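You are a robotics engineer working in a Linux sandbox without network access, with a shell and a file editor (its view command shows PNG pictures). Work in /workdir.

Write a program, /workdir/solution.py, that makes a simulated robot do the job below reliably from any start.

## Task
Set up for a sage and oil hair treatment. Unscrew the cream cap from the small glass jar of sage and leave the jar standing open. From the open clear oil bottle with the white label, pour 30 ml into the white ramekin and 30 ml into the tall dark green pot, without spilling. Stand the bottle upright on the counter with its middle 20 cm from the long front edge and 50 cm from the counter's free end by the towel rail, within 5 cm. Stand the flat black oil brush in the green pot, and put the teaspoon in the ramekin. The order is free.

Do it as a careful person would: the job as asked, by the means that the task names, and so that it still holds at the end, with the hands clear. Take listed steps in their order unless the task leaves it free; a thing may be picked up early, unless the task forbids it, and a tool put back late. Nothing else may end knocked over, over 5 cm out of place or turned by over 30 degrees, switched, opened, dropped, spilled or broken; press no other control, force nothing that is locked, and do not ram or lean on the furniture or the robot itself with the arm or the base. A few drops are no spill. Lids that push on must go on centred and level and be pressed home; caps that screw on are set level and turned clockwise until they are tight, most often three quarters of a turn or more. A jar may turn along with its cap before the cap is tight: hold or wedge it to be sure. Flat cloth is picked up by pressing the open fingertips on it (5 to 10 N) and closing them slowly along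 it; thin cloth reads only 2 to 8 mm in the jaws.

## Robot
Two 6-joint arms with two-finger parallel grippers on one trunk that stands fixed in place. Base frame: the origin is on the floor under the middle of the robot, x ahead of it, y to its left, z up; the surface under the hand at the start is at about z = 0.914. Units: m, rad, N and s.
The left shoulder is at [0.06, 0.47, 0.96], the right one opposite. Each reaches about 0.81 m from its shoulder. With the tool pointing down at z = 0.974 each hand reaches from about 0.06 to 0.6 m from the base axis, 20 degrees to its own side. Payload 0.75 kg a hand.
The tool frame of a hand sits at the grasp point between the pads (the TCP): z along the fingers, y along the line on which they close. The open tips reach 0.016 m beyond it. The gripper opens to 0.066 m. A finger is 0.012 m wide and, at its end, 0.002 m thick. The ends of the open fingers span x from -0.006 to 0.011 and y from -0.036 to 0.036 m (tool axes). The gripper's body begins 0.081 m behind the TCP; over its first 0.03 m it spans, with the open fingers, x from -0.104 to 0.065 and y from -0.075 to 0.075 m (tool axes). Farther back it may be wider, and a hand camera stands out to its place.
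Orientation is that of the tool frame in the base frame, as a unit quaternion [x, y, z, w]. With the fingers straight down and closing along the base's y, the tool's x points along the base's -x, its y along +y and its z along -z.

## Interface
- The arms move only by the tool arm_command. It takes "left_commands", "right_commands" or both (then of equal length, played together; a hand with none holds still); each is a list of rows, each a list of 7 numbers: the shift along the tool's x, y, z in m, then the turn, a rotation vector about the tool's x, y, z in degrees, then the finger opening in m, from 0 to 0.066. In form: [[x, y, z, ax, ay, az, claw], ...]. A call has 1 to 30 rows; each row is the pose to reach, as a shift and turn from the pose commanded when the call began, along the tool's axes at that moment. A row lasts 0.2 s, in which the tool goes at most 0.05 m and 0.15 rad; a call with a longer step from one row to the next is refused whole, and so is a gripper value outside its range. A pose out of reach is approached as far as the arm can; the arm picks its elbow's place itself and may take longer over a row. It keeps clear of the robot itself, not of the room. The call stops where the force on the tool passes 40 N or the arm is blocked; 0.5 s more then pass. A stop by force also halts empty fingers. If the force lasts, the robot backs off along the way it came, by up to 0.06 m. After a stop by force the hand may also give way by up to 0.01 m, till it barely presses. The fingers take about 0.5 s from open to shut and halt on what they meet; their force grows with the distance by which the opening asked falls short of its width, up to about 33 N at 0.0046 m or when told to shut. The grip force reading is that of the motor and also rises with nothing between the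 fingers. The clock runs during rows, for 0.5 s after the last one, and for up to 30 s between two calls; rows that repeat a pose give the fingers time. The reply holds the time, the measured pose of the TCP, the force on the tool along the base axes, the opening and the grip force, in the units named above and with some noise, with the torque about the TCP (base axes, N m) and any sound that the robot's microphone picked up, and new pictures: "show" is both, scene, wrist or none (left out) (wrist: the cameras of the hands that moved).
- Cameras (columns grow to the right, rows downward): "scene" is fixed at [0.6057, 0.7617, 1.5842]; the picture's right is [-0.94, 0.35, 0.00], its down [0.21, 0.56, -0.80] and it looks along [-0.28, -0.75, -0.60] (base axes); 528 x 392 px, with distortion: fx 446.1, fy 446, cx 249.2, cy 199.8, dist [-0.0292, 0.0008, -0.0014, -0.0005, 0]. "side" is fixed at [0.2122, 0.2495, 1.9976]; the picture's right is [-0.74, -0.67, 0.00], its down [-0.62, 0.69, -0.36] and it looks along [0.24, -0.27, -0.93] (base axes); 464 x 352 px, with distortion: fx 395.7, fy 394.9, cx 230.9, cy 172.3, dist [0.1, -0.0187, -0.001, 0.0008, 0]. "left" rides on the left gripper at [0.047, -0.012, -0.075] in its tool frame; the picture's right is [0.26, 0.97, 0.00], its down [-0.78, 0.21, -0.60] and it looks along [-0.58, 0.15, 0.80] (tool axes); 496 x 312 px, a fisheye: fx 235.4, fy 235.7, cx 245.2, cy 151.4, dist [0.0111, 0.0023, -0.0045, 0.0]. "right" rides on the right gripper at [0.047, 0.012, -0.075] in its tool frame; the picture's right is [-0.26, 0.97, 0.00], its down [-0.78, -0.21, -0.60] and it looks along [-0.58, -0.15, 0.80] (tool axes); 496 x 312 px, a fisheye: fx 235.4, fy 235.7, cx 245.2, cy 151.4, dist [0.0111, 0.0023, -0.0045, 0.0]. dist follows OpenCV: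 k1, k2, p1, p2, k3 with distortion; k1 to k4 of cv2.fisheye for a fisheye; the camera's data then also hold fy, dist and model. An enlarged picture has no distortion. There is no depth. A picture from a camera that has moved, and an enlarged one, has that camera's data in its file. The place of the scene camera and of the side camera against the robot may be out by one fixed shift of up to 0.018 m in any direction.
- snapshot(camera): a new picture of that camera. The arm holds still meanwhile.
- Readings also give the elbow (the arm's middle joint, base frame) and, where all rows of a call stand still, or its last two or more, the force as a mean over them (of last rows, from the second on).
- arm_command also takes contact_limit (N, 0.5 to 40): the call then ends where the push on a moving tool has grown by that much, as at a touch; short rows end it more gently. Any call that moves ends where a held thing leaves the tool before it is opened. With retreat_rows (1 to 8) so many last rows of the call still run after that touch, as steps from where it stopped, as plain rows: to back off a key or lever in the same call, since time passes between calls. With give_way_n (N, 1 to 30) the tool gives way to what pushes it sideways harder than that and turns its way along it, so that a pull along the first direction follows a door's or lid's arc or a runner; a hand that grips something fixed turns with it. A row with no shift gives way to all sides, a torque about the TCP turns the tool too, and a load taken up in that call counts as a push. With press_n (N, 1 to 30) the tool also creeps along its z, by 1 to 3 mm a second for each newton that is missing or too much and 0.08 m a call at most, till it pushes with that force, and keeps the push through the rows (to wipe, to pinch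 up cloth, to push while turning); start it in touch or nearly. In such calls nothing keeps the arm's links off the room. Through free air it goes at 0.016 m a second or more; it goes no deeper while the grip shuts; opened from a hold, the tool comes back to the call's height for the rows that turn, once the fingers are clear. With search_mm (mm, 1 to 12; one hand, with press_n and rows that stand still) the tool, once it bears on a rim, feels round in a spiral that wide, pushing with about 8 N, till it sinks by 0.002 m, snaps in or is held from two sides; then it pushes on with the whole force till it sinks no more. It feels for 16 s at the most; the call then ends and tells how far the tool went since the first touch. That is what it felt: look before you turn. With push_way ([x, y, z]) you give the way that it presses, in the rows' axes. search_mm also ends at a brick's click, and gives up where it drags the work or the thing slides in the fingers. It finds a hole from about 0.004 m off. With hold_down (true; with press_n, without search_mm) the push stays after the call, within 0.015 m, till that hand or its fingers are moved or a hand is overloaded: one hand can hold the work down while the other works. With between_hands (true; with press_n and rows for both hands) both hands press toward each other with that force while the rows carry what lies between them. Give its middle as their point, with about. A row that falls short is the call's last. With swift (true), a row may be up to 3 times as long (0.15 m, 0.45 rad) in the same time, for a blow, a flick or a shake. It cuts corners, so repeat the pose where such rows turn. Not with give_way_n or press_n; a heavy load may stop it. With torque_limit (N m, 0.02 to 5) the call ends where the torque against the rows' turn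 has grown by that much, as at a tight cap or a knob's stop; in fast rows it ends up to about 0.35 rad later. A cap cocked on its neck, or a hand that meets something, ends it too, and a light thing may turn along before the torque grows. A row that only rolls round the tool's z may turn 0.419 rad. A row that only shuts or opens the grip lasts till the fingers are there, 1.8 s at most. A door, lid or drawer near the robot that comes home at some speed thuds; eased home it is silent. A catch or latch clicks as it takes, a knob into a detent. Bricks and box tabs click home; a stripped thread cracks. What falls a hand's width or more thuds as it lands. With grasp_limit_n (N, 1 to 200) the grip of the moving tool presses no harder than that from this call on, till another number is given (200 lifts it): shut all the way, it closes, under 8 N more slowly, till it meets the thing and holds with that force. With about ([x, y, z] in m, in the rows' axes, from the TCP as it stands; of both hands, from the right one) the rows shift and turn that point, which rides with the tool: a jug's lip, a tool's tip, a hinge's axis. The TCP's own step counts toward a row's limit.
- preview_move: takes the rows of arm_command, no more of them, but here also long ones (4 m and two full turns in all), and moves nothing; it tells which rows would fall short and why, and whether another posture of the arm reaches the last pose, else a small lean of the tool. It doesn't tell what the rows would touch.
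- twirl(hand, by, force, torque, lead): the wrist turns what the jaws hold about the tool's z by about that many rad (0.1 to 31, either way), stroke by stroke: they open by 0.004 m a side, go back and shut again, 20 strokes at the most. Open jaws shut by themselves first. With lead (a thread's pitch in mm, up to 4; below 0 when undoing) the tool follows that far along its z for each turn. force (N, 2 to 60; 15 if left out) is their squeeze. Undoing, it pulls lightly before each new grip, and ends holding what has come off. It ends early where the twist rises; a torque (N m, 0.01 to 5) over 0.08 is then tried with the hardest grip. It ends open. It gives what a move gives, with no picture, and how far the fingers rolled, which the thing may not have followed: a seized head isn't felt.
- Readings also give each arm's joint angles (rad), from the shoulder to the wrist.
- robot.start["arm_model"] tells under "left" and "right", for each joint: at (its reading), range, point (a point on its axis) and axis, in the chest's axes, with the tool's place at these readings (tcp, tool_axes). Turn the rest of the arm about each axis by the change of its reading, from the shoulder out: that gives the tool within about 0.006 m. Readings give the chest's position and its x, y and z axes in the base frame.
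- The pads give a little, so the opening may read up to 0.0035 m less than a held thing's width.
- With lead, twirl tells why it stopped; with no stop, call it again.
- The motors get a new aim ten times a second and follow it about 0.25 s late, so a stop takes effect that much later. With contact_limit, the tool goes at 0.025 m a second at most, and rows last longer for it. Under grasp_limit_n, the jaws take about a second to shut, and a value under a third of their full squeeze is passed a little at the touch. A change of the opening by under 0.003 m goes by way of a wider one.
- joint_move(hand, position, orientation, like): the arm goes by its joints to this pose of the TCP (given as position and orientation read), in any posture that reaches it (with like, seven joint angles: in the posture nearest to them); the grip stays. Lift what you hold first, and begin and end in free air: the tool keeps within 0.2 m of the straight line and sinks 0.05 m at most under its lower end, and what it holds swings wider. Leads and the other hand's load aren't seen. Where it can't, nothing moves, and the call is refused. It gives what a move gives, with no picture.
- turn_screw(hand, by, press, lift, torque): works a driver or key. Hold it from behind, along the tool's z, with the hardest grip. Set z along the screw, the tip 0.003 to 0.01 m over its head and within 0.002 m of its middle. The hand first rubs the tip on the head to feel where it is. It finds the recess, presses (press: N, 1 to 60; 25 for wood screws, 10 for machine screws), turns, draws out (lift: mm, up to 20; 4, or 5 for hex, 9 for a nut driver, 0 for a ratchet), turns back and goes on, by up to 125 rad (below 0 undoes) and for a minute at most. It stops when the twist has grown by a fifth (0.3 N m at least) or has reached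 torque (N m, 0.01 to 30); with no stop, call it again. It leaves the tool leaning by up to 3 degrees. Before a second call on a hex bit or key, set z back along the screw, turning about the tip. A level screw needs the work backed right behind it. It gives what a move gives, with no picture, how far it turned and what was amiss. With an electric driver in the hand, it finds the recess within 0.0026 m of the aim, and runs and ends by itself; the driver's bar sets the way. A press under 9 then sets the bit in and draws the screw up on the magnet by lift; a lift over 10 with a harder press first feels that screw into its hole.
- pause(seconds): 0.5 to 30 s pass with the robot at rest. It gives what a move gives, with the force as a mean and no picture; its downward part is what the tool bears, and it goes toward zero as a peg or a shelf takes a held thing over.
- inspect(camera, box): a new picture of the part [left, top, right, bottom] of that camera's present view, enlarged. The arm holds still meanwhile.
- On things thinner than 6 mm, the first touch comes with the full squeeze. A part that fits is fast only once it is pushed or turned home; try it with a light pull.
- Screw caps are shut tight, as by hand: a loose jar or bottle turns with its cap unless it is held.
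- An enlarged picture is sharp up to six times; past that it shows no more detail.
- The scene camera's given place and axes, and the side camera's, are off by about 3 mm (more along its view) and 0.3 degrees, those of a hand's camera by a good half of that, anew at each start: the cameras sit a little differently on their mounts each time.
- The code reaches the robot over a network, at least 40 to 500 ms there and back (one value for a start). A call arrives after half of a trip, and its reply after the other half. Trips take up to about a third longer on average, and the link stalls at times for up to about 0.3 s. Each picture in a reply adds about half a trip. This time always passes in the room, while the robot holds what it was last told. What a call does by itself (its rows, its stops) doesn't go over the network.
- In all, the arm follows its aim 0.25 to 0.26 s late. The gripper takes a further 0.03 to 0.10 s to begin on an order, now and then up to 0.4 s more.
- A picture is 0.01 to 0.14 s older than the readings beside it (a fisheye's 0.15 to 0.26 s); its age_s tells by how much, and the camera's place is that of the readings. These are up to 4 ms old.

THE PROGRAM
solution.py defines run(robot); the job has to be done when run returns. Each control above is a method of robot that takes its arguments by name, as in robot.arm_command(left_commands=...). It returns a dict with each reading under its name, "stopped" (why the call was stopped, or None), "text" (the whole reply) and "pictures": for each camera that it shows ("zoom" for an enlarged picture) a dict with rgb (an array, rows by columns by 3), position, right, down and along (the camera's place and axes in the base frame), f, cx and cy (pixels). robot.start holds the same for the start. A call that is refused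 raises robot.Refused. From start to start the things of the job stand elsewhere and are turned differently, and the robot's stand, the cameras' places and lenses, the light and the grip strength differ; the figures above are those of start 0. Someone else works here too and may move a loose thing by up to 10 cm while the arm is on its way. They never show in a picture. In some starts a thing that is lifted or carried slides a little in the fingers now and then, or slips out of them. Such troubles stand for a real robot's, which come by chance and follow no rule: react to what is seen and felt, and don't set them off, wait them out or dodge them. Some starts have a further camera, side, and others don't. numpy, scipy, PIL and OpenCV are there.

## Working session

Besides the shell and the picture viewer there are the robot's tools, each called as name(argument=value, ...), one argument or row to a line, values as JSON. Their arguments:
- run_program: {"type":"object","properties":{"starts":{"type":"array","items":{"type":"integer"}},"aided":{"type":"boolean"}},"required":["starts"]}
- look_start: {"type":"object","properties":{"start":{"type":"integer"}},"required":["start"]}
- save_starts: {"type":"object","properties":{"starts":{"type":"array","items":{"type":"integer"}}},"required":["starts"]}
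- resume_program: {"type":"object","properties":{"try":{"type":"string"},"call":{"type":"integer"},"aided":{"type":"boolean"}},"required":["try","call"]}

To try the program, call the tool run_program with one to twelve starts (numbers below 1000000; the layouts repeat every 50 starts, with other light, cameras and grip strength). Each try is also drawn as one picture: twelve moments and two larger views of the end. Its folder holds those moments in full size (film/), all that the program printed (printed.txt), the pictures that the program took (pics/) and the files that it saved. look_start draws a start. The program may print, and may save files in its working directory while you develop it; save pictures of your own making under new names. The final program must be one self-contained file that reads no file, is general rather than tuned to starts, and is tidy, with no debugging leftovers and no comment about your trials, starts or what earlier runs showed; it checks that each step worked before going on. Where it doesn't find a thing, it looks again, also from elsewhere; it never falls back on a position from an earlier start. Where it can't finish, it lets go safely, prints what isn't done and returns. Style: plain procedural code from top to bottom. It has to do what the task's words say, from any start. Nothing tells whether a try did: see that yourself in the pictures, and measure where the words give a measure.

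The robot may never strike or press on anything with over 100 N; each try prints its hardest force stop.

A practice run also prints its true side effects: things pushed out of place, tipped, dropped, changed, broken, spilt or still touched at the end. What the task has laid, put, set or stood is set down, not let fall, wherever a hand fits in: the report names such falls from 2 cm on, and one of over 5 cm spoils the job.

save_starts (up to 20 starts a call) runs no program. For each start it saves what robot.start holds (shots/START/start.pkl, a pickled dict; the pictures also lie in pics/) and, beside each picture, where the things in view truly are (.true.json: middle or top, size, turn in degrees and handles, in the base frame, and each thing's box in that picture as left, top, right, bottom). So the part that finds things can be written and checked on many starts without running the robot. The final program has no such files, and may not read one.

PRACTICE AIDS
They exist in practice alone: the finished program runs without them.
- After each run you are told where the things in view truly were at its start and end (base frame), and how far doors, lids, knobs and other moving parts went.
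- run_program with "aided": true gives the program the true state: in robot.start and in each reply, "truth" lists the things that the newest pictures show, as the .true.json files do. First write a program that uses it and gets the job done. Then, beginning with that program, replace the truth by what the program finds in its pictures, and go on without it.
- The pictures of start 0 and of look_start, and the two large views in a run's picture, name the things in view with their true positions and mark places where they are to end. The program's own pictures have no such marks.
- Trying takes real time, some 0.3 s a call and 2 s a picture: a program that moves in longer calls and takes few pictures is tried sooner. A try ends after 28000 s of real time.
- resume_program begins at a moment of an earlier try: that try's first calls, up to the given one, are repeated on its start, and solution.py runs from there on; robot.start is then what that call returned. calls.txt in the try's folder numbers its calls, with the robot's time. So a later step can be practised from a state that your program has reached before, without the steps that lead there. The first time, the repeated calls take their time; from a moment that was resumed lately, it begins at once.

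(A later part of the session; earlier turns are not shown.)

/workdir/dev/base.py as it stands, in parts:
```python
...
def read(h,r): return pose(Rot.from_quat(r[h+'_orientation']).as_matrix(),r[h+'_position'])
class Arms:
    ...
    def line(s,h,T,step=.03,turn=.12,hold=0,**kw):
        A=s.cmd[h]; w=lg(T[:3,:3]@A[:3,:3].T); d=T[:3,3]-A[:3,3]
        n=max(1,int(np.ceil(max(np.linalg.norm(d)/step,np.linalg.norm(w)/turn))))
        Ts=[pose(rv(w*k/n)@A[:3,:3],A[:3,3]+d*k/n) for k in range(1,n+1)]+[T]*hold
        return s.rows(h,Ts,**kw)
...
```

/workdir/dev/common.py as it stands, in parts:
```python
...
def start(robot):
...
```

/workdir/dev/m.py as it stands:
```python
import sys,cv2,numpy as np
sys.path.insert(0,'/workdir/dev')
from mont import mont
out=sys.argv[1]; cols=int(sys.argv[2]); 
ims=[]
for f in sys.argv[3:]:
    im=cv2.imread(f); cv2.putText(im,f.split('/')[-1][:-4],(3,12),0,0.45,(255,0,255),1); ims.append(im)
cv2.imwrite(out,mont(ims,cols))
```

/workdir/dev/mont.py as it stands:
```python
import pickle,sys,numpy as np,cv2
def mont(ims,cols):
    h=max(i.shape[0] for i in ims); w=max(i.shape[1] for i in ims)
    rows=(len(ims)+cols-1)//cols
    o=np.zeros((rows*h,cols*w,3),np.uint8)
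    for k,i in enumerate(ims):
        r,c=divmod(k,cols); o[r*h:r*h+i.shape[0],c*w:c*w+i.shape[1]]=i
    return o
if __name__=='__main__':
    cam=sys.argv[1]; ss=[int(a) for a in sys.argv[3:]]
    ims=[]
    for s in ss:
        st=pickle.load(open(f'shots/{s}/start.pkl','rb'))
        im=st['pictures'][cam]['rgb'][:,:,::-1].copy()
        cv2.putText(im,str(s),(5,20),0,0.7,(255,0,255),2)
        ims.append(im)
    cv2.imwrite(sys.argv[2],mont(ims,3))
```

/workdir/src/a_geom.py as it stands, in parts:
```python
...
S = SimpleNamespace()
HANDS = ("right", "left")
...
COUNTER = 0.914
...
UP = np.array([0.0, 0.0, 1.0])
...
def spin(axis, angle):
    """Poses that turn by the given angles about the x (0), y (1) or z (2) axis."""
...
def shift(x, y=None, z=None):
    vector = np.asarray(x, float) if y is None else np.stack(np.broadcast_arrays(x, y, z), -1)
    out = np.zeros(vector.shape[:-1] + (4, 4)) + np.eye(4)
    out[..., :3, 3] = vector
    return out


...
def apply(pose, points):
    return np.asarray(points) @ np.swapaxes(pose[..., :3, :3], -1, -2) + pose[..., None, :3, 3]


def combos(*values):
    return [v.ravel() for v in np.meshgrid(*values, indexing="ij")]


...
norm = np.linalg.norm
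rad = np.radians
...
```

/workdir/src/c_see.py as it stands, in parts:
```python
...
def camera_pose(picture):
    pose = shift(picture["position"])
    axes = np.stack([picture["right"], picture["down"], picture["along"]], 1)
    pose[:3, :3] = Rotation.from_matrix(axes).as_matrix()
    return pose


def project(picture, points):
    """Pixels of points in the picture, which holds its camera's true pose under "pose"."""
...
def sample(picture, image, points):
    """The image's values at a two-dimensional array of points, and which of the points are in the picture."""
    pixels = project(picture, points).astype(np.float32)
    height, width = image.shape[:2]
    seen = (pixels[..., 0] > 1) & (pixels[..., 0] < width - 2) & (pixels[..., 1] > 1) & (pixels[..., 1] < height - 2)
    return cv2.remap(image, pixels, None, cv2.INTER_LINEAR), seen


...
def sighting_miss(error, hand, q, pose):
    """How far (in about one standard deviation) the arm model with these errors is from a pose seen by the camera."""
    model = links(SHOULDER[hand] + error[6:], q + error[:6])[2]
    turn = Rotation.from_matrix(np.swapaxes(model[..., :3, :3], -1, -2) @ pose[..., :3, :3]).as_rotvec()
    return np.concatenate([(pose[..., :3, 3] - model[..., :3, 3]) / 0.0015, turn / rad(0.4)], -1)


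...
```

View /workdir/v/a.png

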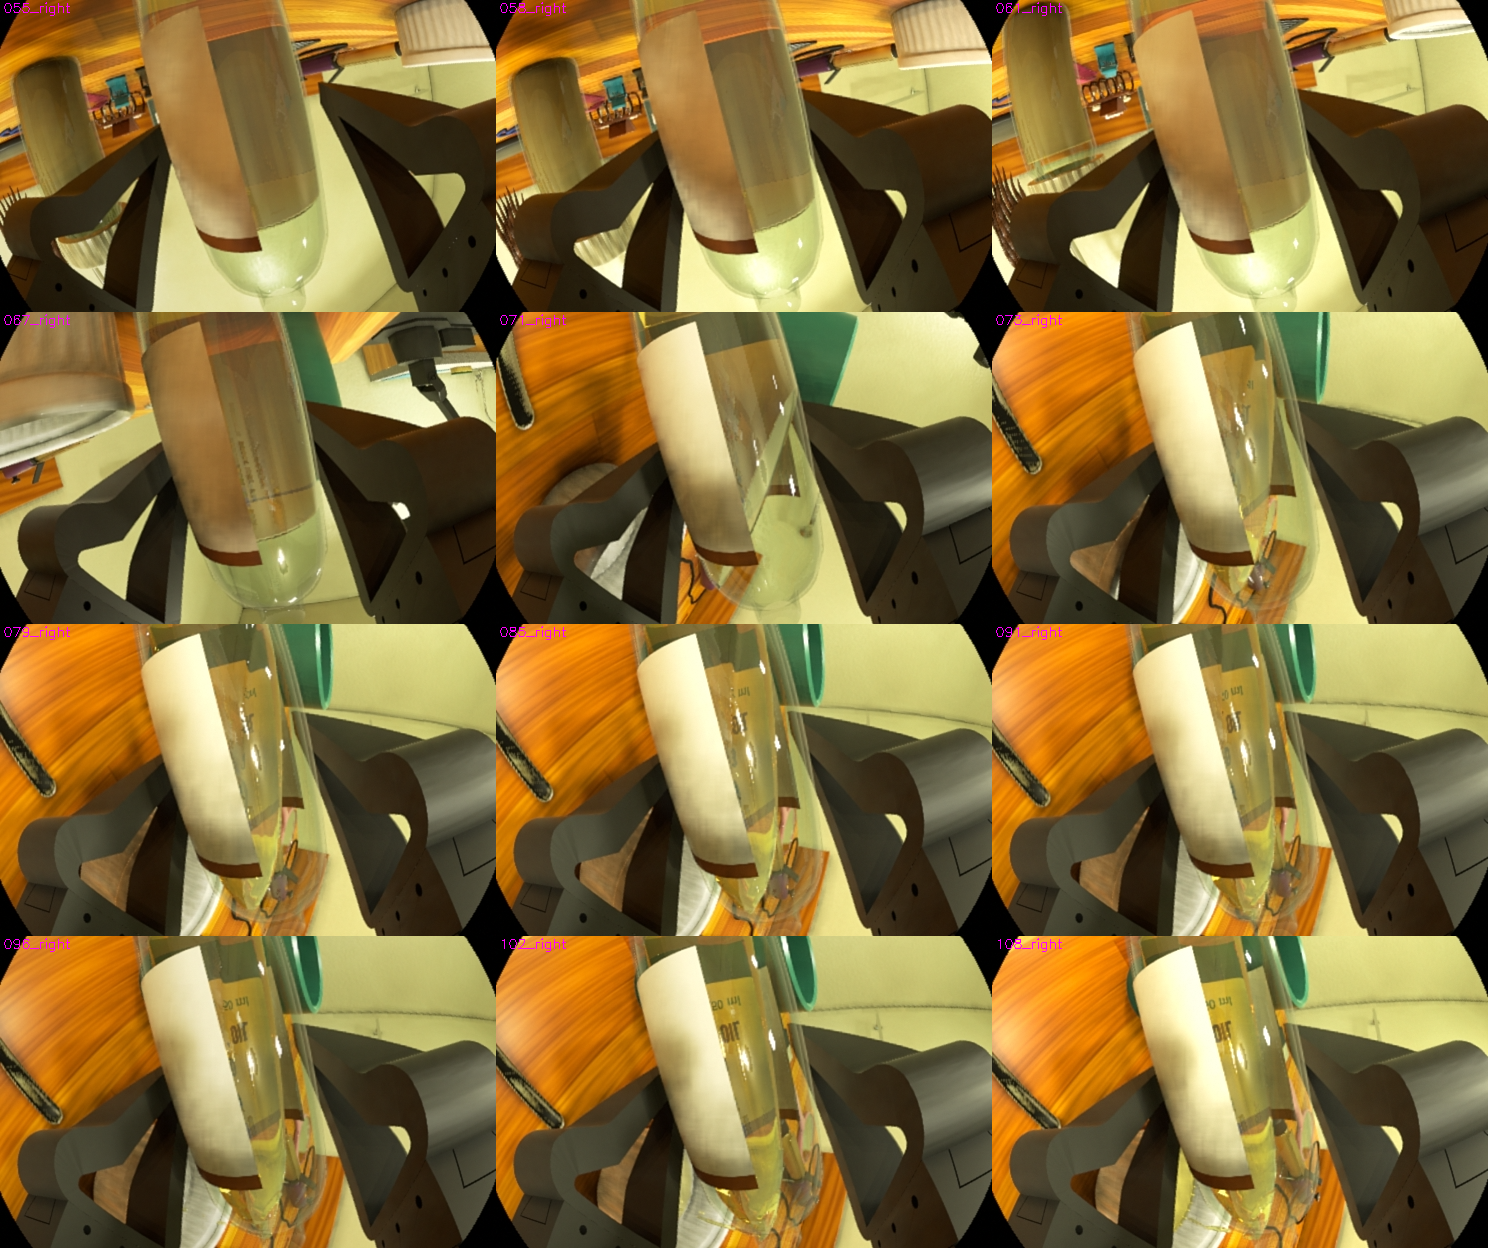

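```bash
cd /workdir/runs/008_start0/pics; python3 - <<'E'
import cv2,sys
sys.path.insert(0,'/workdir/dev')
from mont import mont
ims=[]
for f in '068 080 092 097 103 109 116 117 118 094 105 111'.split():
    im=cv2.imread(f+'_zoom.png'); print(f,im.shape,end='; '); s=380/max(im.shape[:2]); im=cv2.resize(im,None,fx=s,fy=s,interpolation=cv2.INTER_AREA); cv2.putText(im,f,(3,12),0,0.45,(255,0,255),1); ims.append(im)
cv2.imwrite('/workdir/v/a.png',mont(ims,4))
E
grep -n "{'name'" ../trace.txt | tail -3 | cut -c1-400
```

```text
068 (393, 528, 3); 080 (393, 528, 3); 092 (393, 528, 3); 097 (393, 528, 3); 103 (393, 528, 3); 109 (393, 528, 3); 116 (496, 496, 3); 117 (393, 528, 3); 118 (393, 528, 3); 094 (354, 464, 3); 105 (354, 464, 3); 111 (354, 464, 3); 60:[84 t=128] {'name': 'coconut oil bottle', 'centre': [0.434, 0.001, 1.003], 'size': [0.048, 0.048, 0.14], 'yaw': 64.0, 'tilt': 84, 'foot_top_z': [0.972, 1.034]}
64:[89 t=134] {'name': 'coconut oil bottle', 'centre': [0.435, 0.001, 1.004], 'size': [0.048, 0.048, 0.14], 'yaw': 63.0, 'tilt': 86, 'foot_top_z': [0.975, 1.033]}
68:[97 t=143] {'sage jar': {'name': 'sage jar', 'centre': [0.553, -0.291, 0.961], 'size': [0.041, 0.041, 0.094], 'yaw': 159.0, 'tilt': 0, 'foot_top_z': [0.914, 1.008]}, 'coconut oil bottle': {'name': 'coconut oil bottle', 'centre': [0.427, 0.006, 1.014], 'size': [0.048, 0.048, 0.14], 'yaw': 108.0, 'tilt': 2, 'foot_top_z': [0.943, 1.085]}, 'oil dish': {'name': 'oil dish', 'centre': [0.494, -0.027, 
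```

View /workdir/v/a.png

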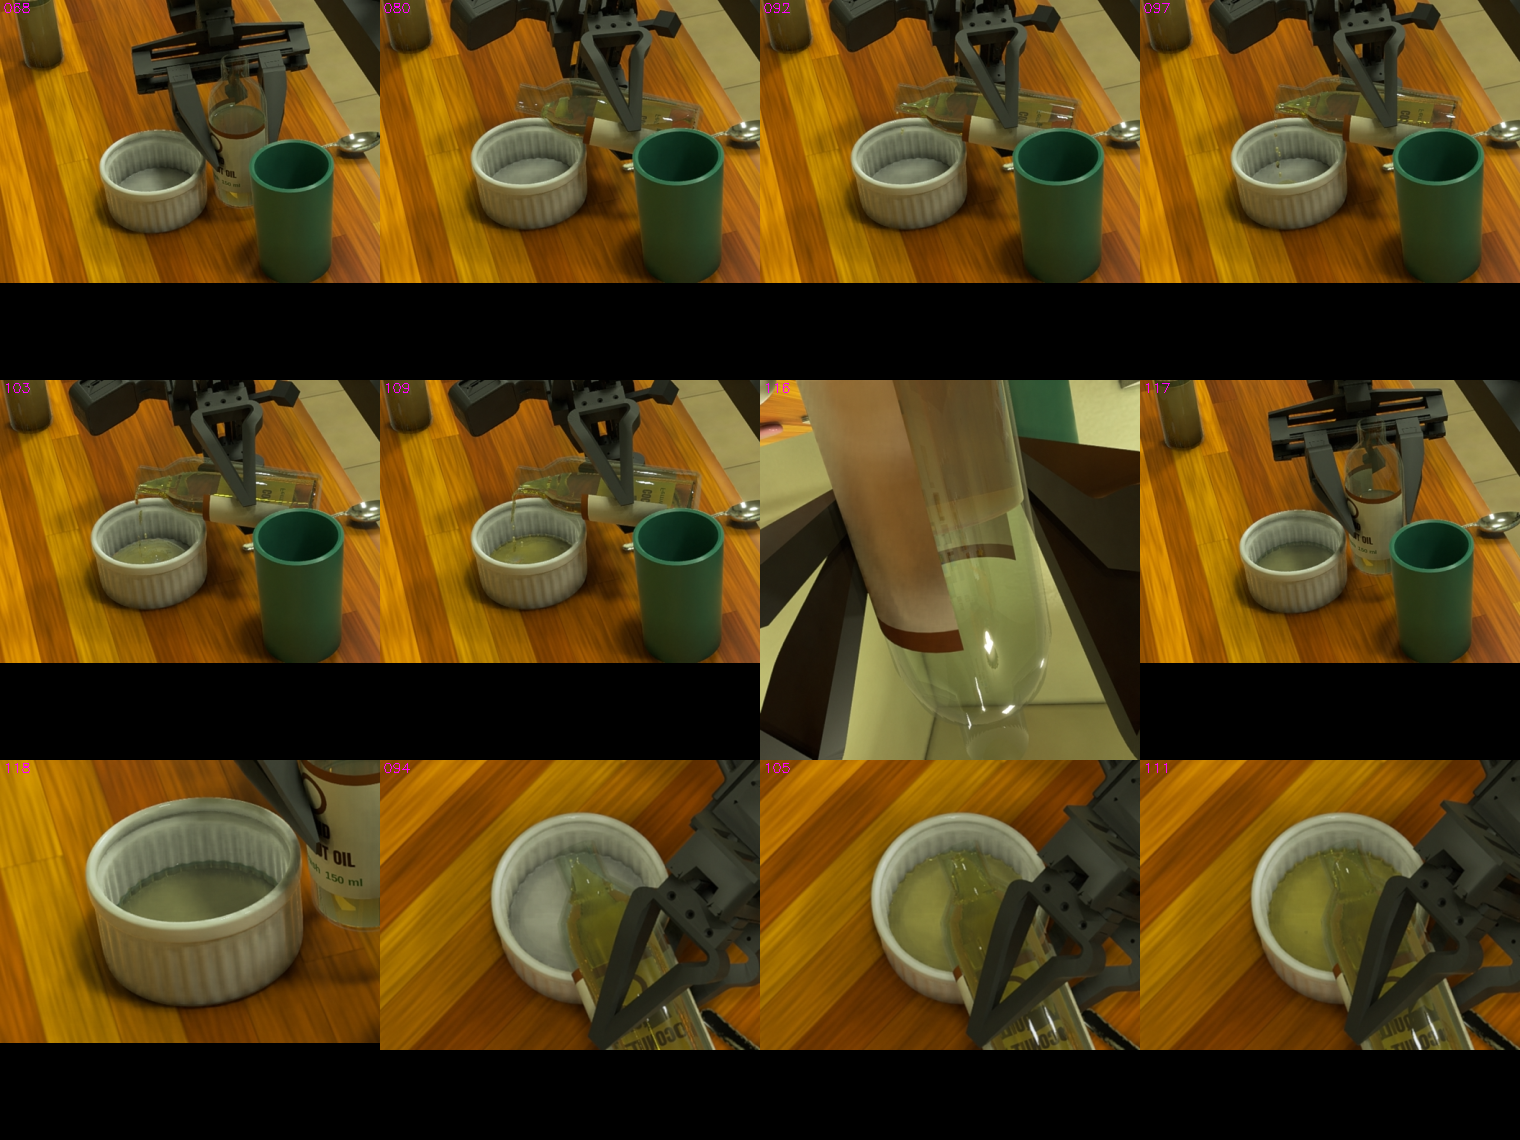

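```bash
cd /workdir; ls runs/004_start3/pics runs/006_start0/pics | grep png | tr '\n' ' '; echo; grep "{'name'" runs/008_start3/trace.txt | cut -c1-170 | sed 's/.name.: .coconut oil bottle., //; s/.size.: .0.048, 0.048, 0.14., //' | head -12; grep -E "tilt [0-9]|grasp|pour|gap|in \[" runs/008_start3/trace.txt | cut -c1-100 | tr '\n' ';'; python3 - <<'E'
import pickle
d=pickle.load(open('/workdir/runs/008_start0/log.pkl','rb'))
ks=set()
for t in d['S']['truth'].values(): ks|=set(t)
print(ks, list(d['S']['truth']))
print(d['log'][-6]['r']['text'][-700:])
E
```

```text
000_left.png 000_right.png 000_scene.png 000_side.png 001_zoom.png 002_zoom.png 003_zoom.png 004_zoom.png 005_zoom.png 006_zoom.png 007_zoom.png 008_zoom.png 009_zoom.png 010_zoom.png 011_zoom.png 012_zoom.png 000_left.png 000_right.png 000_scene.png 000_side.png 001_zoom.png 002_zoom.png 003_zoom.png 004_zoom.png 005_zoom.png 006_zoom.png 007_zoom.png 008_zoom.png 009_zoom.png 010_zoom.png 011_zoom.png 012_zoom.png 013_right.png 014_right.png 016_right.png 017_right.png 019_right.png 020_right.png 022_right.png 023_right.png 024_right.png 025_right.png 027_right.png 028_right.png 030_right.png 031_right.png 033_right.png 034_right.png 037_left.png 038_left.png 039_left.png 041_left.png 042_left.png 044_left.png 045_left.png 046_left.png 048_left.png 049_left.png 050_left.png 052_left.png 053_left.png 055_left.png 056_left.png 057_left.png 
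[48 t=89] lifted 0.0426 {'centre': [0.54, -0.189, 1.016], 'yaw': 64.0, 'tilt': 1, 'foot_top_z': [0.945, 1.086]
[58 t=104] tilt 59.81 {'centre': [0.558, 0.046, 0.997], 'yaw': 47.0, 'tilt': 59, 'foot_top_z': [0.937, 1.057]}
[62 t=108] {'centre': [0.557, 0.044, 0.995], 'yaw': 38.0, 'tilt': 71, 'foot_top_z': [0.947, 1.043]}
[67 t=115] {'centre': [0.557, 0.044, 0.997], 'yaw': 35.0, 'tilt': 76, 'foot_top_z': [0.954, 1.04]}
[72 t=121] {'centre': [0.557, 0.043, 0.998], 'yaw': 34.0, 'tilt': 77, 'foot_top_z': [0.957, 1.039]}
[77 t=127] {'centre': [0.557, 0.043, 0.999], 'yaw': 32.0, 'tilt': 79, 'foot_top_z': [0.961, 1.038]}
[82 t=133] {'centre': [0.556, 0.043, 1.0], 'yaw': 31.0, 'tilt': 81, 'foot_top_z': [0.964, 1.036]}
[87 t=140] {'centre': [0.556, 0.043, 1.002], 'yaw': 29.0, 'tilt': 84, 'foot_top_z': [0.968, 1.035]}
[92 t=146] {'centre': [0.556, 0.043, 1.002], 'yaw': 28.0, 'tilt': 85, 'foot_top_z': [0.972, 1.033]}
[100 t=156] {'sage jar': {'name': 'sage jar', 'centre': [0.559, -0.31, 0.961], 'size': [0.041, 0.041, 0.094], 'yaw': -1.0, 'tilt': 0, 'foot_top_z': [0.914, 1.008]}, 'coco
[30 t=67] grasp 2.843 0.01333 [ 31.  16. 112.   2. -18.   1.] 22;[39 t=81] in [0.3 0.9 1.6] [-0.45 -0.22 -0.01];[42 t=84] in [-0.1  0.3  0.5] [ 0.18 -0.04  0.27];[44 t=85] gap 0.0426 30.8 [-0.9  0.7  0.1] [-0.03 -0.22  0.07];[48 t=89] pour 4.331 0.001096 [46. 46. 52. 10. 21. -9.] 30;[58 t=104] tilt 59.81 {'name': 'coconut oil bottle', 'centre': [0.558, 0.046, 0.997], 'size': [0.048;[60 t=108] tilt 71.98;[64 t=113] tilt 72.02;[65 t=115] tilt 76.38;[69 t=119] tilt 76.45;[70 t=121] tilt 77.93;[74 t=126] tilt 77.95;[75 t=127] tilt 79.84;[79 t=132] tilt 79.86;[80 t=133] tilt 81.99;[84 t=138] tilt 82.02;[85 t=140] tilt 84.29;[89 t=144] tilt 84.29;[90 t=146] tilt 85.9;[94 t=150] tilt 86.08;{'size', 'name', 'shut_open',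 'moves', 'top_z', 'pivot', 'tilt', 'axis', 'foot_top_z', 'centre', 'yaw', 'corners', 'top', 'now', 'handles'} ['sage jar', 'coconut oil bottle', 'oil dish', 'brush pot', 'counter front', 'oil brush', 'teaspoon', 'spice jar lid', 'black clip lever', 'pink clip lever', 'sectioning clip', 'teal clip lever', 'elastic hair tie', 'wide-tooth comb', 'hairbrush', 'curling iron clamp', 'curling iron', 'hand mirror', 'brown claw clip wing']
taken
```

```bash
cd /workdir/runs/008_start3/pics; ls *_right.png | tail -14 | tr '\n' ' '; python3 ../../../dev/m.py ../../../v/a.png 3 $(ls *_right.png | tail -15 | head -5) $(ls *_right.png | tail -3) $(ls *_zoom.png | tail -3 | head -1)
```

```text
055_right.png 057_right.png 061_right.png 071_right.png 074_right.png 077_right.png 083_right.png 089_right.png 094_right.png 100_right.png 106_right.png 112_right.png 116_right.png 119_right.png 
```

View /workdir/v/a.png

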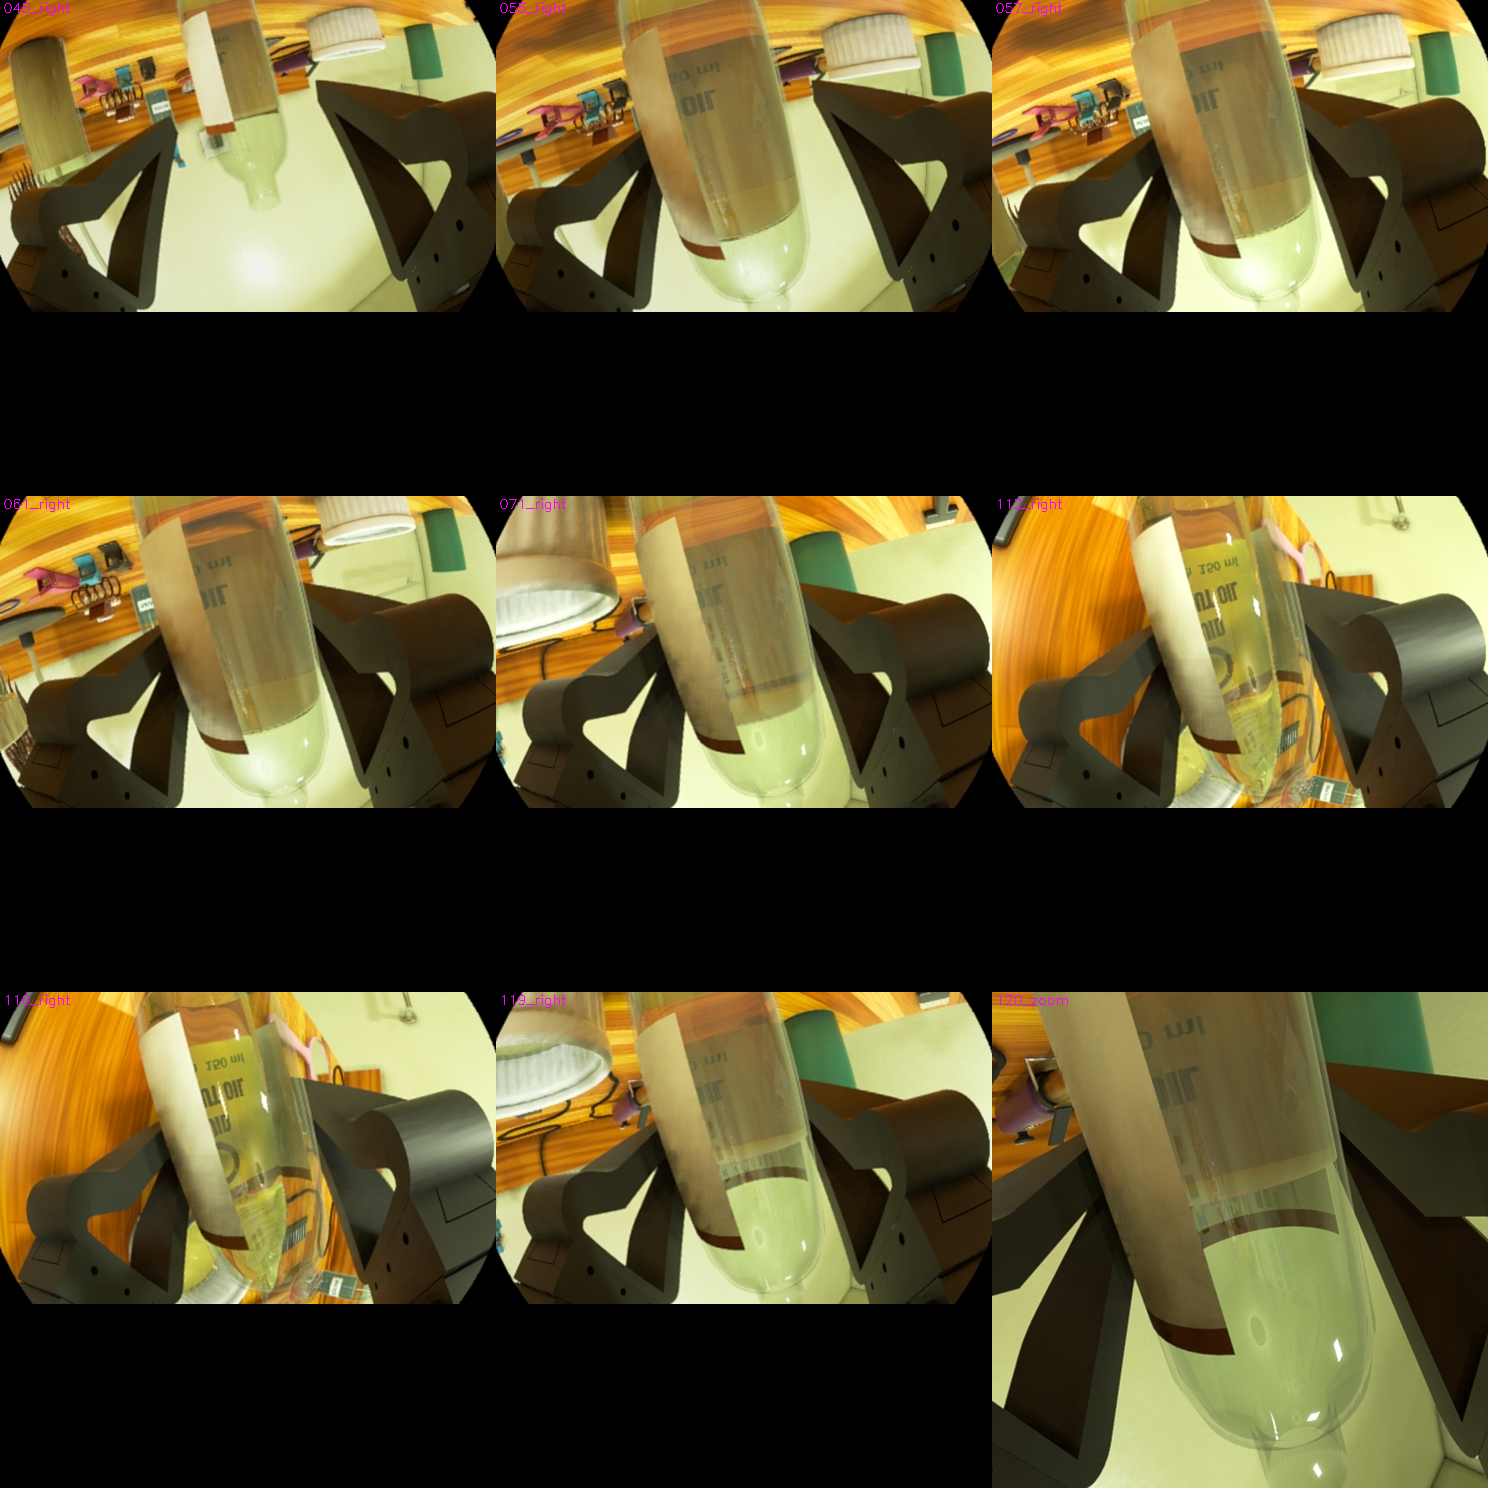

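```bash
cd /workdir; python3 - <<'E'
import json,numpy as np
Y=[]
for n in range(50):
    T={}
    for c in ('side','scene'):
        T.update({t['name']:t for t in json.load(open(f'shots/{n}/pics/000_{c}.true.json'))['things']})
    b=T['coconut oil bottle']; h=np.degrees(np.arctan2(b['centre'][1]+.47,b['centre'][0]-.06))
    Y.append(int((b['yaw']-h+180)%360-180))
print(sorted(Y))
E
cd runs/004_start3/pics; python3 ../../../dev/m.py ../../../v/a.png 4 00[1-9]_zoom.png 01[0-2]_zoom.png; python3 -c "
import cv2; a=cv2.imread('/workdir/v/a.png'); cv2.imwrite('/workdir/v/a.png',cv2.resize(a,None,fx=.7,fy=.7,interpolation=cv2.INTER_AREA))"
```

```text
[-179, -167, -165, -158, -146, -139, -108, -104, -101, -100, -90, -82, -73, -72, -66, -56, -54, -53, -40, -36, 2, 6, 10, 12, 14, 23, 24, 24, 25, 28, 33, 34, 43, 52, 61, 67, 72, 73, 83, 93, 96, 103, 127, 133, 139, 140, 141, 155, 169, 172]
```

View /workdir/v/a.png

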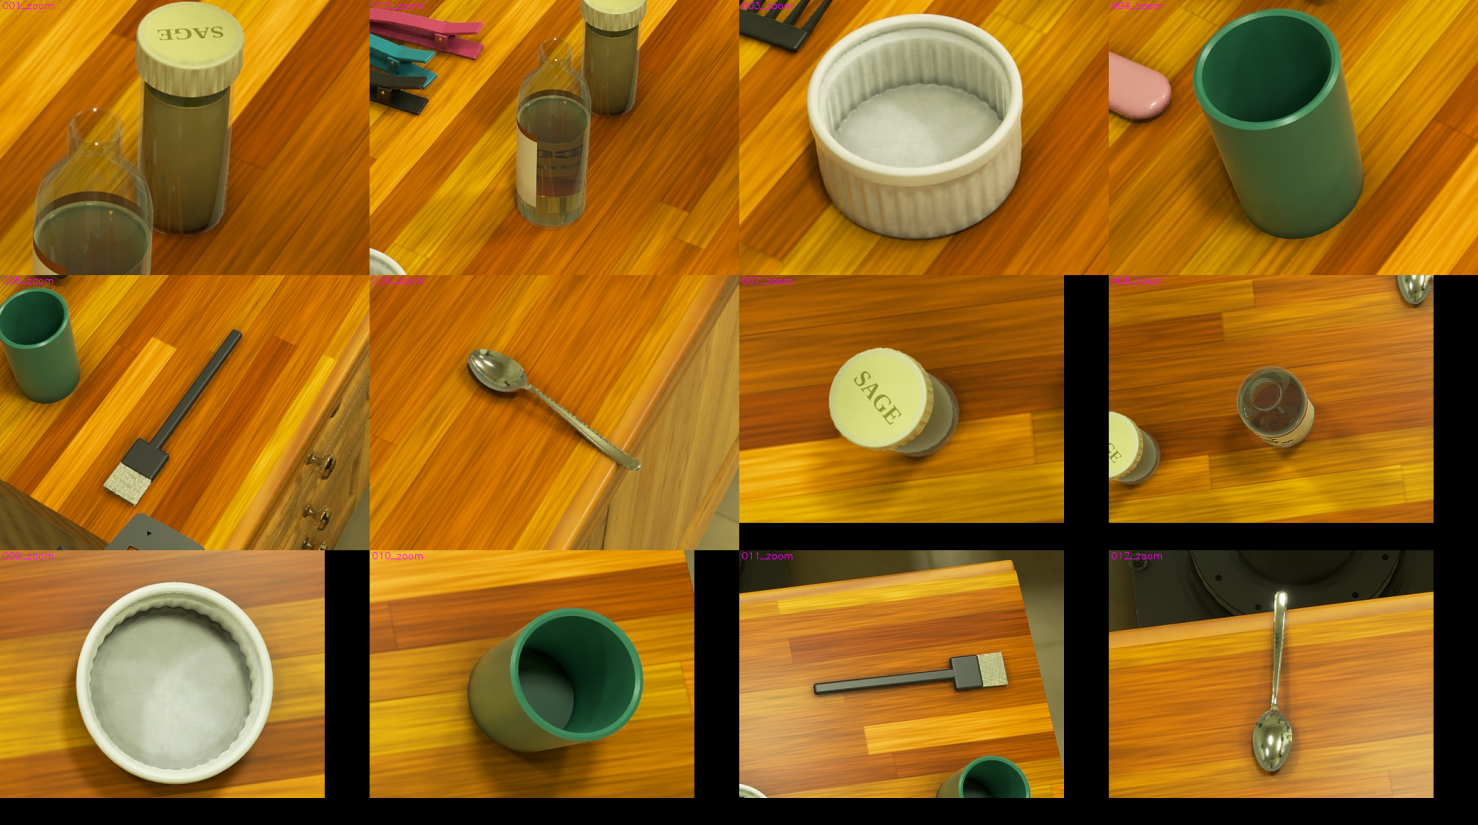

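```bash
cd /workdir; tail -1 runs/008_start3/trace.txt; cat > dev/lib.py <<'E'
# offline access to the library and to logged runs
import sys,pickle,json,os,glob,numpy as np,cv2
sys.path.insert(0,'/workdir/dev')
from mont import mont
for f in sorted(glob.glob('/workdir/src/[a-y]_*.py')): exec(compile(open(f).read(),f,'exec'))
def load(run):
    d=pickle.load(open(f'/workdir/runs/{run}/log.pkl','rb')); S.__dict__.update(d['S']); return d
def show(ims,cols,name='a',scale=1):
    m=mont([np.ascontiguousarray(np.clip(i,0,255).astype(np.uint8)[...,::-1]) if i.ndim==3 else cv2.cvtColor(np.clip(i,0,255).astype(np.uint8),cv2.COLOR_GRAY2BGR) for i in ims],cols)
    if scale!=1: m=cv2.resize(m,None,fx=scale,fy=scale,interpolation=cv2.INTER_AREA)
    cv2.imwrite(f'/workdir/v/{name}.png',m)
def draw(im,pic,pts,col=(255,0,255),k=1):
    for u in project(pic,np.asarray(pts)).reshape(-1,2):
        if np.isfinite(u).all() and abs(u).max()<5000: cv2.circle(im,tuple(int(v) for v in np.round(((u+.5)*k-.5)*16)),8,col,-1,cv2.LINE_AA,4)
np.set_printoptions(precision=4,suppress=True,linewidth=170)
E
cat > v/t.py <<'E'
exec(open('/workdir/dev/lib.py').read())
ims=[]
for run in ('008_start0','008_start3'):
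    d=load(run); P=d['pics']; b=[t for t in d['start']['truth'] if t['name']=='coconut oil bottle'][0]
    p=[p for p in P if p['camera']=='right'][5]; c=np.r_[b['centre'][:2],COUNTER]
    v=c-p['pose'][:3,3]; v[2]=0; D=norm(v); v/=D; u=np.cross(v,UP); print(D,p['pose'][2,3]-COUNTER)
    a,z=np.meshgrid(np.arange(-.04,.04,.0002),np.arange(.155,-.01,-.0002))
    im=cv2.remap(p['rgb'],project(p,c+a[...,None]*u+z[...,None]*UP).astype(np.float32),None,cv2.INTER_CUBIC)
    for k in range(0,15): cv2.line(im,(0,int((.155-k*.01)/.0002)),(25,int((.155-k*.01)/.0002)),(255,0,255))
    for s in(-.024,0,.024): cv2.line(im,(int((s+.04)/.0002),0),(int((s+.04)/.0002),40),(255,0,255))
    ims.append(im)
show(ims,2)
E
python3 v/t.py
```

```text
real 704 cpu 10
0.14618772068173314 0.0688318765083129
0.14796477650119444 0.06862727506468869
```

View /workdir/v/a.png

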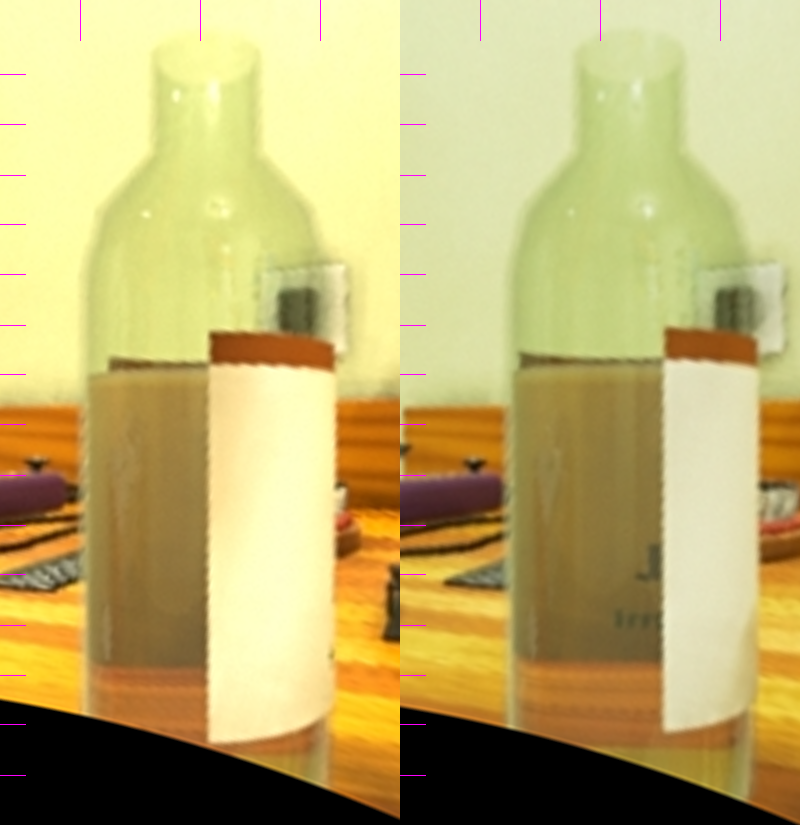

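```bash
cd /workdir; grep -v "{'name'" runs/008_start3/trace.txt | head -32 | cut -c1-200; cat > v/t.py <<'E'
exec(open('/workdir/dev/lib.py').read())
for run in ('008_start0','008_start3'):
    d=load(run)
    for h in HANDS:
        q,P,w=[np.array(c) for c in zip(*S.sightings[h])]
        print(run,h,len(q)); m=sighting_miss(S.error[h],h,q,P)*np.r_[[1.5]*3,[.4]*3]; print(m.round(1))
E
python3 v/t.py
```

```text
[6 t=0]   reg scene False 0.87 1796 [-5.7  5.5  0.8] [-0.   0.3 -0.2]
[6 t=0] right [ 43.   3.  75.  -0. 102.  -0.] [0.0044    inf]
[8 t=6]   reg right True 0.87 1380 [-5.1  4.6 -1.7] [ 1.7  1.  -2.3]
[8 t=6] right [45. 11. 68. -0. 74.  3.] [ 0. inf]
[10 t=10]   reg right False 0.78 989 [-0.5  0.6 -0.7] [ 0.2 -0.1 -0.1]
[10 t=10] right [  32.   13.   73.   47.   50. -145.] [0.     0.1449]
[12 t=16]   reg right False 0.91 419 [ 1.6 -0.6 -1.2] [ 0.1  0.2 -0.7]
[12 t=16] right [ 53.  -1.  92. -51.  50. 156.] [0.0647 0.1317]
[15 t=26]   reg right False 0.84 1035 [0.9 0.4 0.7] [ 0.  -0.1 -0.1]
[15 t=26] right [ 43.  -8.  92.  -1.  50. 154.] [0.0229    inf]
[17 t=29]   reg right False 0.87 1604 [2.4 1.3 0.9] [ 0.  -0.2 -0. ]
[18 t=35] left [-43.   3.  75.   0. 102.   0.] [0.0044    inf]
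[20 t=38]   reg left True 0.87 774 [ 4.2 -0.6 -5.4] [-0.2 -4.5 -6.4]
[20 t=38] left [-47.  15.  63.   8.  79.   1.] [ 0. inf]
[22 t=42]   reg left False 0.89 944 [ 0.5  1.4 -0. ] [0.1 0.2 0.1]
[22 t=42] left [-34.  16.  70. -38.  53. 147.] [0.     0.1761]
[24 t=48]   reg left False 0.89 432 [-2.5 -1.6 -2.2] [0.5 0.5 0.1]
[24 t=48] left [ -55.    2.   88.   58.   54. -151.] [0.0028 0.1058]
[27 t=58]   reg left False 0.87 689 [-3.   0.1  0.2] [-0.4 -0.2  0. ]
[27 t=58] left [ -46.   -6.   90.    8.   53. -150.] [ 0. inf]
[29 t=62]   reg left False 0.88 1232 [-0.6  1.6  0.2] [ 0.4 -0.   0.1]
[30 t=67] map [-0.003  -0.007  -0.004  -0.0012] [-0.5 -0.1 -0.  -0.   2.  -2.8] [ 0.0014 -0.0032  0.0009] [ 1.9 -0.5 -0.  -7.3 -1.6 -1.9] [-0.001   0.0042  0.0002]
[30 t=67] grasp 2.843 0.01333 [ 31.  16. 112.   2. -18.   1.] 22
[33 t=74] [-0.5  0.4 -1.2] [-0.22  0.01 -0.05]
[34 t=74]   reg right False 0.36 208 [ 20.9  15.3 -10.4] [ 1.7 -3.1 -0.6]
[34 t=74] [ 0.543 -0.194  1.117] [ 0.543 -0.194  1.117]
[39 t=81] in [0.3 0.9 1.6] [-0.45 -0.22 -0.01]
[42 t=84] in [-0.1  0.3  0.5] [ 0.18 -0.04  0.27]
[43 t=84]   reg right False 0.33 192 [13.6 -0.9 -1.3] [ 0.2 -2.5 -1.5]
[44 t=85] gap 0.0426 30.8 [-0.9  0.7  0.1] [-0.03 -0.22  0.07]
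[45 t=85]   reg right False 0.34 175 [10.  -3.9  1.9] [-0.5 -1.4 -0.9]
[48 t=89]   reg right False 0.44 168 [ 6.6 -3.9  2.9] [ 0.2 -1.2 -1.4]
008_start0 right 5
[[ 0.6  0.1 -1.2 -0.2 -0.2  0.3]
 [-1.9 -1.1  0.8  0.   0.6  0.2]
 [-1.1  2.   0.3  0.2  0.4 -0.1]
 [ 0.5 -0.2 -0.3  0.1  0.2 -0.3]
 [ 1.3 -0.7  0.1 -0.1  0.1 -0.2]]
008_start0 left 5
[[ 1.7  2.   0.2  0.  -0.3 -0.3]
 [ 0.3  2.  -0.  -0.  -0.1  0. ]
 [ 0.2 -1.7  2.2 -0.6 -0.3 -0.2]
 [-0.3 -0.8 -1.1 -0.3 -0.1  0.2]
 [-1.4 -1.2 -0.5  0.2 -0.3  0.3]]
008_start3 right 5
[[ 0.4  1.4  0.5  0.1 -0.1  0.1]
 [-0.8  1.   0.9 -0.1  0.2  0.1]
 [-0.4 -0.7 -1.2  0.1 -0.1 -0.2]
 [-0.1 -0.1  0.3  0.1  0.1 -0. ]
 [ 1.1 -2.4 -0.3  0.2  0.1  0.1]]
008_start3 left 5
[[-0.4 -0.2 -0.5  0.   0.1  0. ]
 [-1.  -0.8  0.4  0.1  0.1 -0.1]
 [ 0.1  0.2 -1.6 -0.3 -0.  -0.2]
 [ 0.6  0.2  1.1 -0.1 -0.1  0.1]
 [ 0.5  1.3  0.6  0.   0.2  0.1]]
```

```bash
cd /workdir; ls -l --time-style=+%T runs/008_start0/pics/*.png | awk '{print $6,$7}' | sed 's/runs.008_start0.pics.//' | awk 'NR%4==1' | tr '\n' ';'; echo; head -5 runs/008_start0/calls.txt | cut -c1-200
```

```text
00:00:00 000_left.png;00:00:00 001_zoom.png;00:00:00 005_zoom.png;00:00:00 014_right.png;00:00:00 028_left.png;00:00:00 044_right.png;00:00:00 067_right.png;00:00:00 074_zoom.png;00:00:00 083_zoom.png;00:00:00 091_right.png;00:00:00 097_zoom.png;00:00:00 105_zoom.png;00:00:00 112_right.png;00:00:00 118_zoom.png;
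1 0.1 s inspect
2 0.2 s inspect
3 0.3 s inspect
4 0.4 s inspect
5 0.5 s inspect
```

```bash
cd /workdir; cat >> dev/lib.py <<'E'
TN={'jar':'sage jar','bottle':'coconut oil bottle','ramekin':'oil dish','pot':'brush pot','brush':'oil brush','spoon':'teaspoon','cap':'spice jar lid'}
SHOTS=sorted(int(n) for n in os.listdir('/workdir/shots'))
def shot(n):
    st=pickle.load(open(f'/workdir/shots/{n}/start.pkl','rb')); T={}; B={}
    for c in ('side','scene'):
        th=json.load(open(f'/workdir/shots/{n}/pics/000_{c}.true.json'))['things']; T.update({t['name']:t for t in th}); B[c]={t['name']:t['box'] for t in th if 'box' in t}
    P={c:dict(p,camera=c,pose=camera_pose(p)) for c,p in st['pictures'].items()}
    return st,T,B,P
def ring(r,z,n=24):
    a=np.arange(n)*2*np.pi/n; return np.c_[r*np.cos(a),r*np.sin(a),np.full(n,z)]
def fix_shift(T,B,P):
    'moves the fixed cameras so that the true boxes fit'
    for c in B:
        def res(x):
            out=[]
            for k in ('jar','bottle','ramekin','pot','cap'):
                if TN[k] in B[c]:
                    t=T[TN[k]]; sx,sy,sz=np.array(t['size'])/2
                    pts=apply(shift(t['centre'])@spin(2,rad(t['yaw'])),np.array(combos([-sx,sx],[-sy,sy],[-sz,sz])).T)
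                    u=project(dict(P[c],pose=shift(x)@P[c]['pose']),pts); b=np.array(B[c][TN[k]])
                    out+=list((u.min(0)+u.max(0))/2-(b[:2]+b[2:])/2)
            return np.r_[out,x/.01]
        x=least_squares(res,np.zeros(3),x_scale=.01,loss='soft_l1').x; P[c]['pose']=shift(x)@P[c]['pose']
E
cat > v/t.py <<'E'
exec(open('/workdir/dev/lib.py').read())
from collections import defaultdict
C=defaultdict(list)
for n in SHOTS:
    st,T,B,P=shot(n); fix_shift(T,B,P); e=T['counter front']['top']; edge,end=e[0]-.135,e[1]+.78
    for c in('side','scene'):
        p=P[c]; im=p['rgb'].astype(np.float32)
        g=np.stack(combos(edge+np.linspace(.03,.28,25),end-np.linspace(.03,.8,60),[COUNTER]),-1)[None]
        v,s=sample(p,im,g); w=np.median(v[s],0); C[c,'wood'].append(np.r_[w[0],w[1]/w[0],w[2]/w[0]])
        def at(k,name,pts):
            if TN[k] not in B[c]: return
            t=T[TN[k]]; v,s=sample(p,im,apply(shift(*t['centre'][:2],COUNTER)@spin(2,rad(t['yaw'])),pts)[None])
            if s.any(): v=np.median(v[s],0); C[c,name].append(np.r_[v.max()/w[0],v[1]/v[0],v[2]/v[1]] if name!='pot' else np.r_[v.max()/w[0],v[0]/v[1],v[2]/v[1]])
        at('ramekin','ram rim',ring(.041,.046)); at('ramekin','ram in',ring(.02,.046)); at('pot','pot',ring(.028,.1)); at('jar','cap',ring(.012,.099)); at('jar','jar',ring(.008,.03))
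        at('bottle','oil top',ring(.012,.08)); at('bottle','oil mid',ring(.008,.04)); at('brush','handle',[[x,0,.006] for x in np.linspace(-.09,.04,10)]); at('brush','head',ring(.004,.008)+[.06,0,0]); at('brush','bristle',ring(.004,.006)+[.088,0,0])
        at('spoon','bowl',ring(.006,.004)+[.048,0,0]); at('spoon','sp handle',[[x,0,.008] for x in np.linspace(-.06,-.02,10)])
for k in sorted(C,key=lambda k:k[1]): print(k[0].ljust(5),k[1].ljust(9),' | '.join(' '.join(f'{v:.2f}' for v in col) for col in np.percentile(C[k],[2,15,50,85,98],axis=0).T))
E
python3 v/t.py
```

```text
side  bowl      0.60 0.64 0.68 0.78 0.85 | 0.88 0.91 0.95 0.98 1.01 | 0.56 0.60 0.64 0.70 0.72
scene bowl      0.62 0.66 0.73 0.84 0.91 | 0.84 0.90 0.95 0.97 1.01 | 0.56 0.59 0.63 0.69 0.73
side  bristle   0.89 0.94 1.01 1.07 1.10 | 0.91 0.94 0.97 0.99 1.02 | 0.63 0.66 0.68 0.72 0.78
scene bristle   0.67 0.93 0.98 1.08 1.17 | 0.91 0.94 0.97 0.99 1.03 | 0.64 0.65 0.68 0.72 0.80
side  cap       1.03 1.05 1.13 1.24 1.29 | 0.93 0.95 0.98 1.01 1.04 | 0.50 0.52 0.55 0.65 0.79
scene cap       1.02 1.07 1.16 1.25 1.30 | 0.92 0.95 0.98 1.00 1.04 | 0.50 0.52 0.56 0.65 0.79
side  handle    0.35 0.42 0.50 0.63 0.70 | 0.74 0.82 0.90 0.94 0.98 | 0.47 0.59 0.71 0.78 0.80
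scene handle    0.33 0.35 0.44 0.56 0.63 | 0.71 0.84 0.90 0.96 1.00 | 0.35 0.63 0.71 0.76 0.82
side  head      0.33 0.36 0.47 0.61 0.78 | 0.93 0.95 0.99 1.03 1.06 | 0.72 0.75 0.78 0.79 0.84
scene head      0.30 0.33 0.42 0.55 0.65 | 0.89 0.96 0.99 1.02 1.06 | 0.69 0.73 0.76 0.79 0.83
side  jar       0.49 0.54 0.75 1.18 1.25 | 0.75 0.78 0.89 0.99 1.02 | 0.33 0.36 0.51 0.62 0.78
scene jar       0.46 0.49 0.52 0.57 0.62 | 0.69 0.74 0.77 0.81 0.82 | 0.27 0.29 0.33 0.37 0.39
side  oil mid   0.33 0.36 0.41 0.48 0.79 | 0.61 0.65 0.70 0.75 0.81 | 0.43 0.48 0.53 0.59 0.61
scene oil mid   0.43 0.45 0.83 1.04 1.13 | 0.61 0.69 0.82 0.89 0.93 | 0.35 0.41 0.55 0.62 0.67
side  oil top   0.38 0.40 0.42 0.45 0.51 | 0.61 0.63 0.69 0.74 0.78 | 0.38 0.42 0.50 0.55 0.59
scene oil top   0.41 0.43 0.46 0.50 0.53 | 0.72 0.75 0.79 0.83 0.87 | 0.41 0.45 0.48 0.52 0.54
side  pot       0.40 0.42 0.46 0.52 0.57 | 0.42 0.49 0.56 0.68 0.72 | 0.53 0.55 0.59 0.63 0.66
scene pot       0.29 0.34 0.41 0.47 0.55 | 0.33 0.39 0.45 0.55 0.72 | 0.43 0.51 0.57 0.60 0.65
side  ram in    0.96 0.98 1.02 1.05 1.12 | 0.93 0.95 0.99 1.01 1.05 | 0.75 0.77 0.80 0.87 0.91
scene ram in    0.63 0.72 0.84 0.90 0.97 | 0.90 0.95 0.99 1.01 1.04 | 0.71 0.73 0.75 0.79 0.81
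side  ram rim   1.03 1.10 1.17 1.21 1.23 | 0.89 0.93 0.96 0.99 1.03 | 0.77 0.78 0.82 0.85 0.88
scene ram rim   0.99 1.07 1.13 1.20 1.29 | 0.92 0.94 0.97 1.00 1.03 | 0.74 0.78 0.81 0.85 0.89
side  sp handle 0.61 0.69 0.80 0.93 1.12 | 0.70 0.76 0.83 0.87 0.91 | 0.39 0.45 0.55 0.63 0.73
scene sp handle 0.36 0.76 0.90 1.02 1.17 | 0.64 0.75 0.84 0.90 1.46 | 0.29 0.46 0.54 0.65 0.73
side  wood      154.60 167.67 180.69 201.54 229.21 | 0.52 0.55 0.57 0.60 0.64 | 0.01 0.01 0.03 0.08 0.14
scene wood      144.20 157.68 181.47 200.79 226.00 | 0.52 0.55 0.57 0.61 0.63 | 0.01 0.01 0.03 0.10 0.11
```

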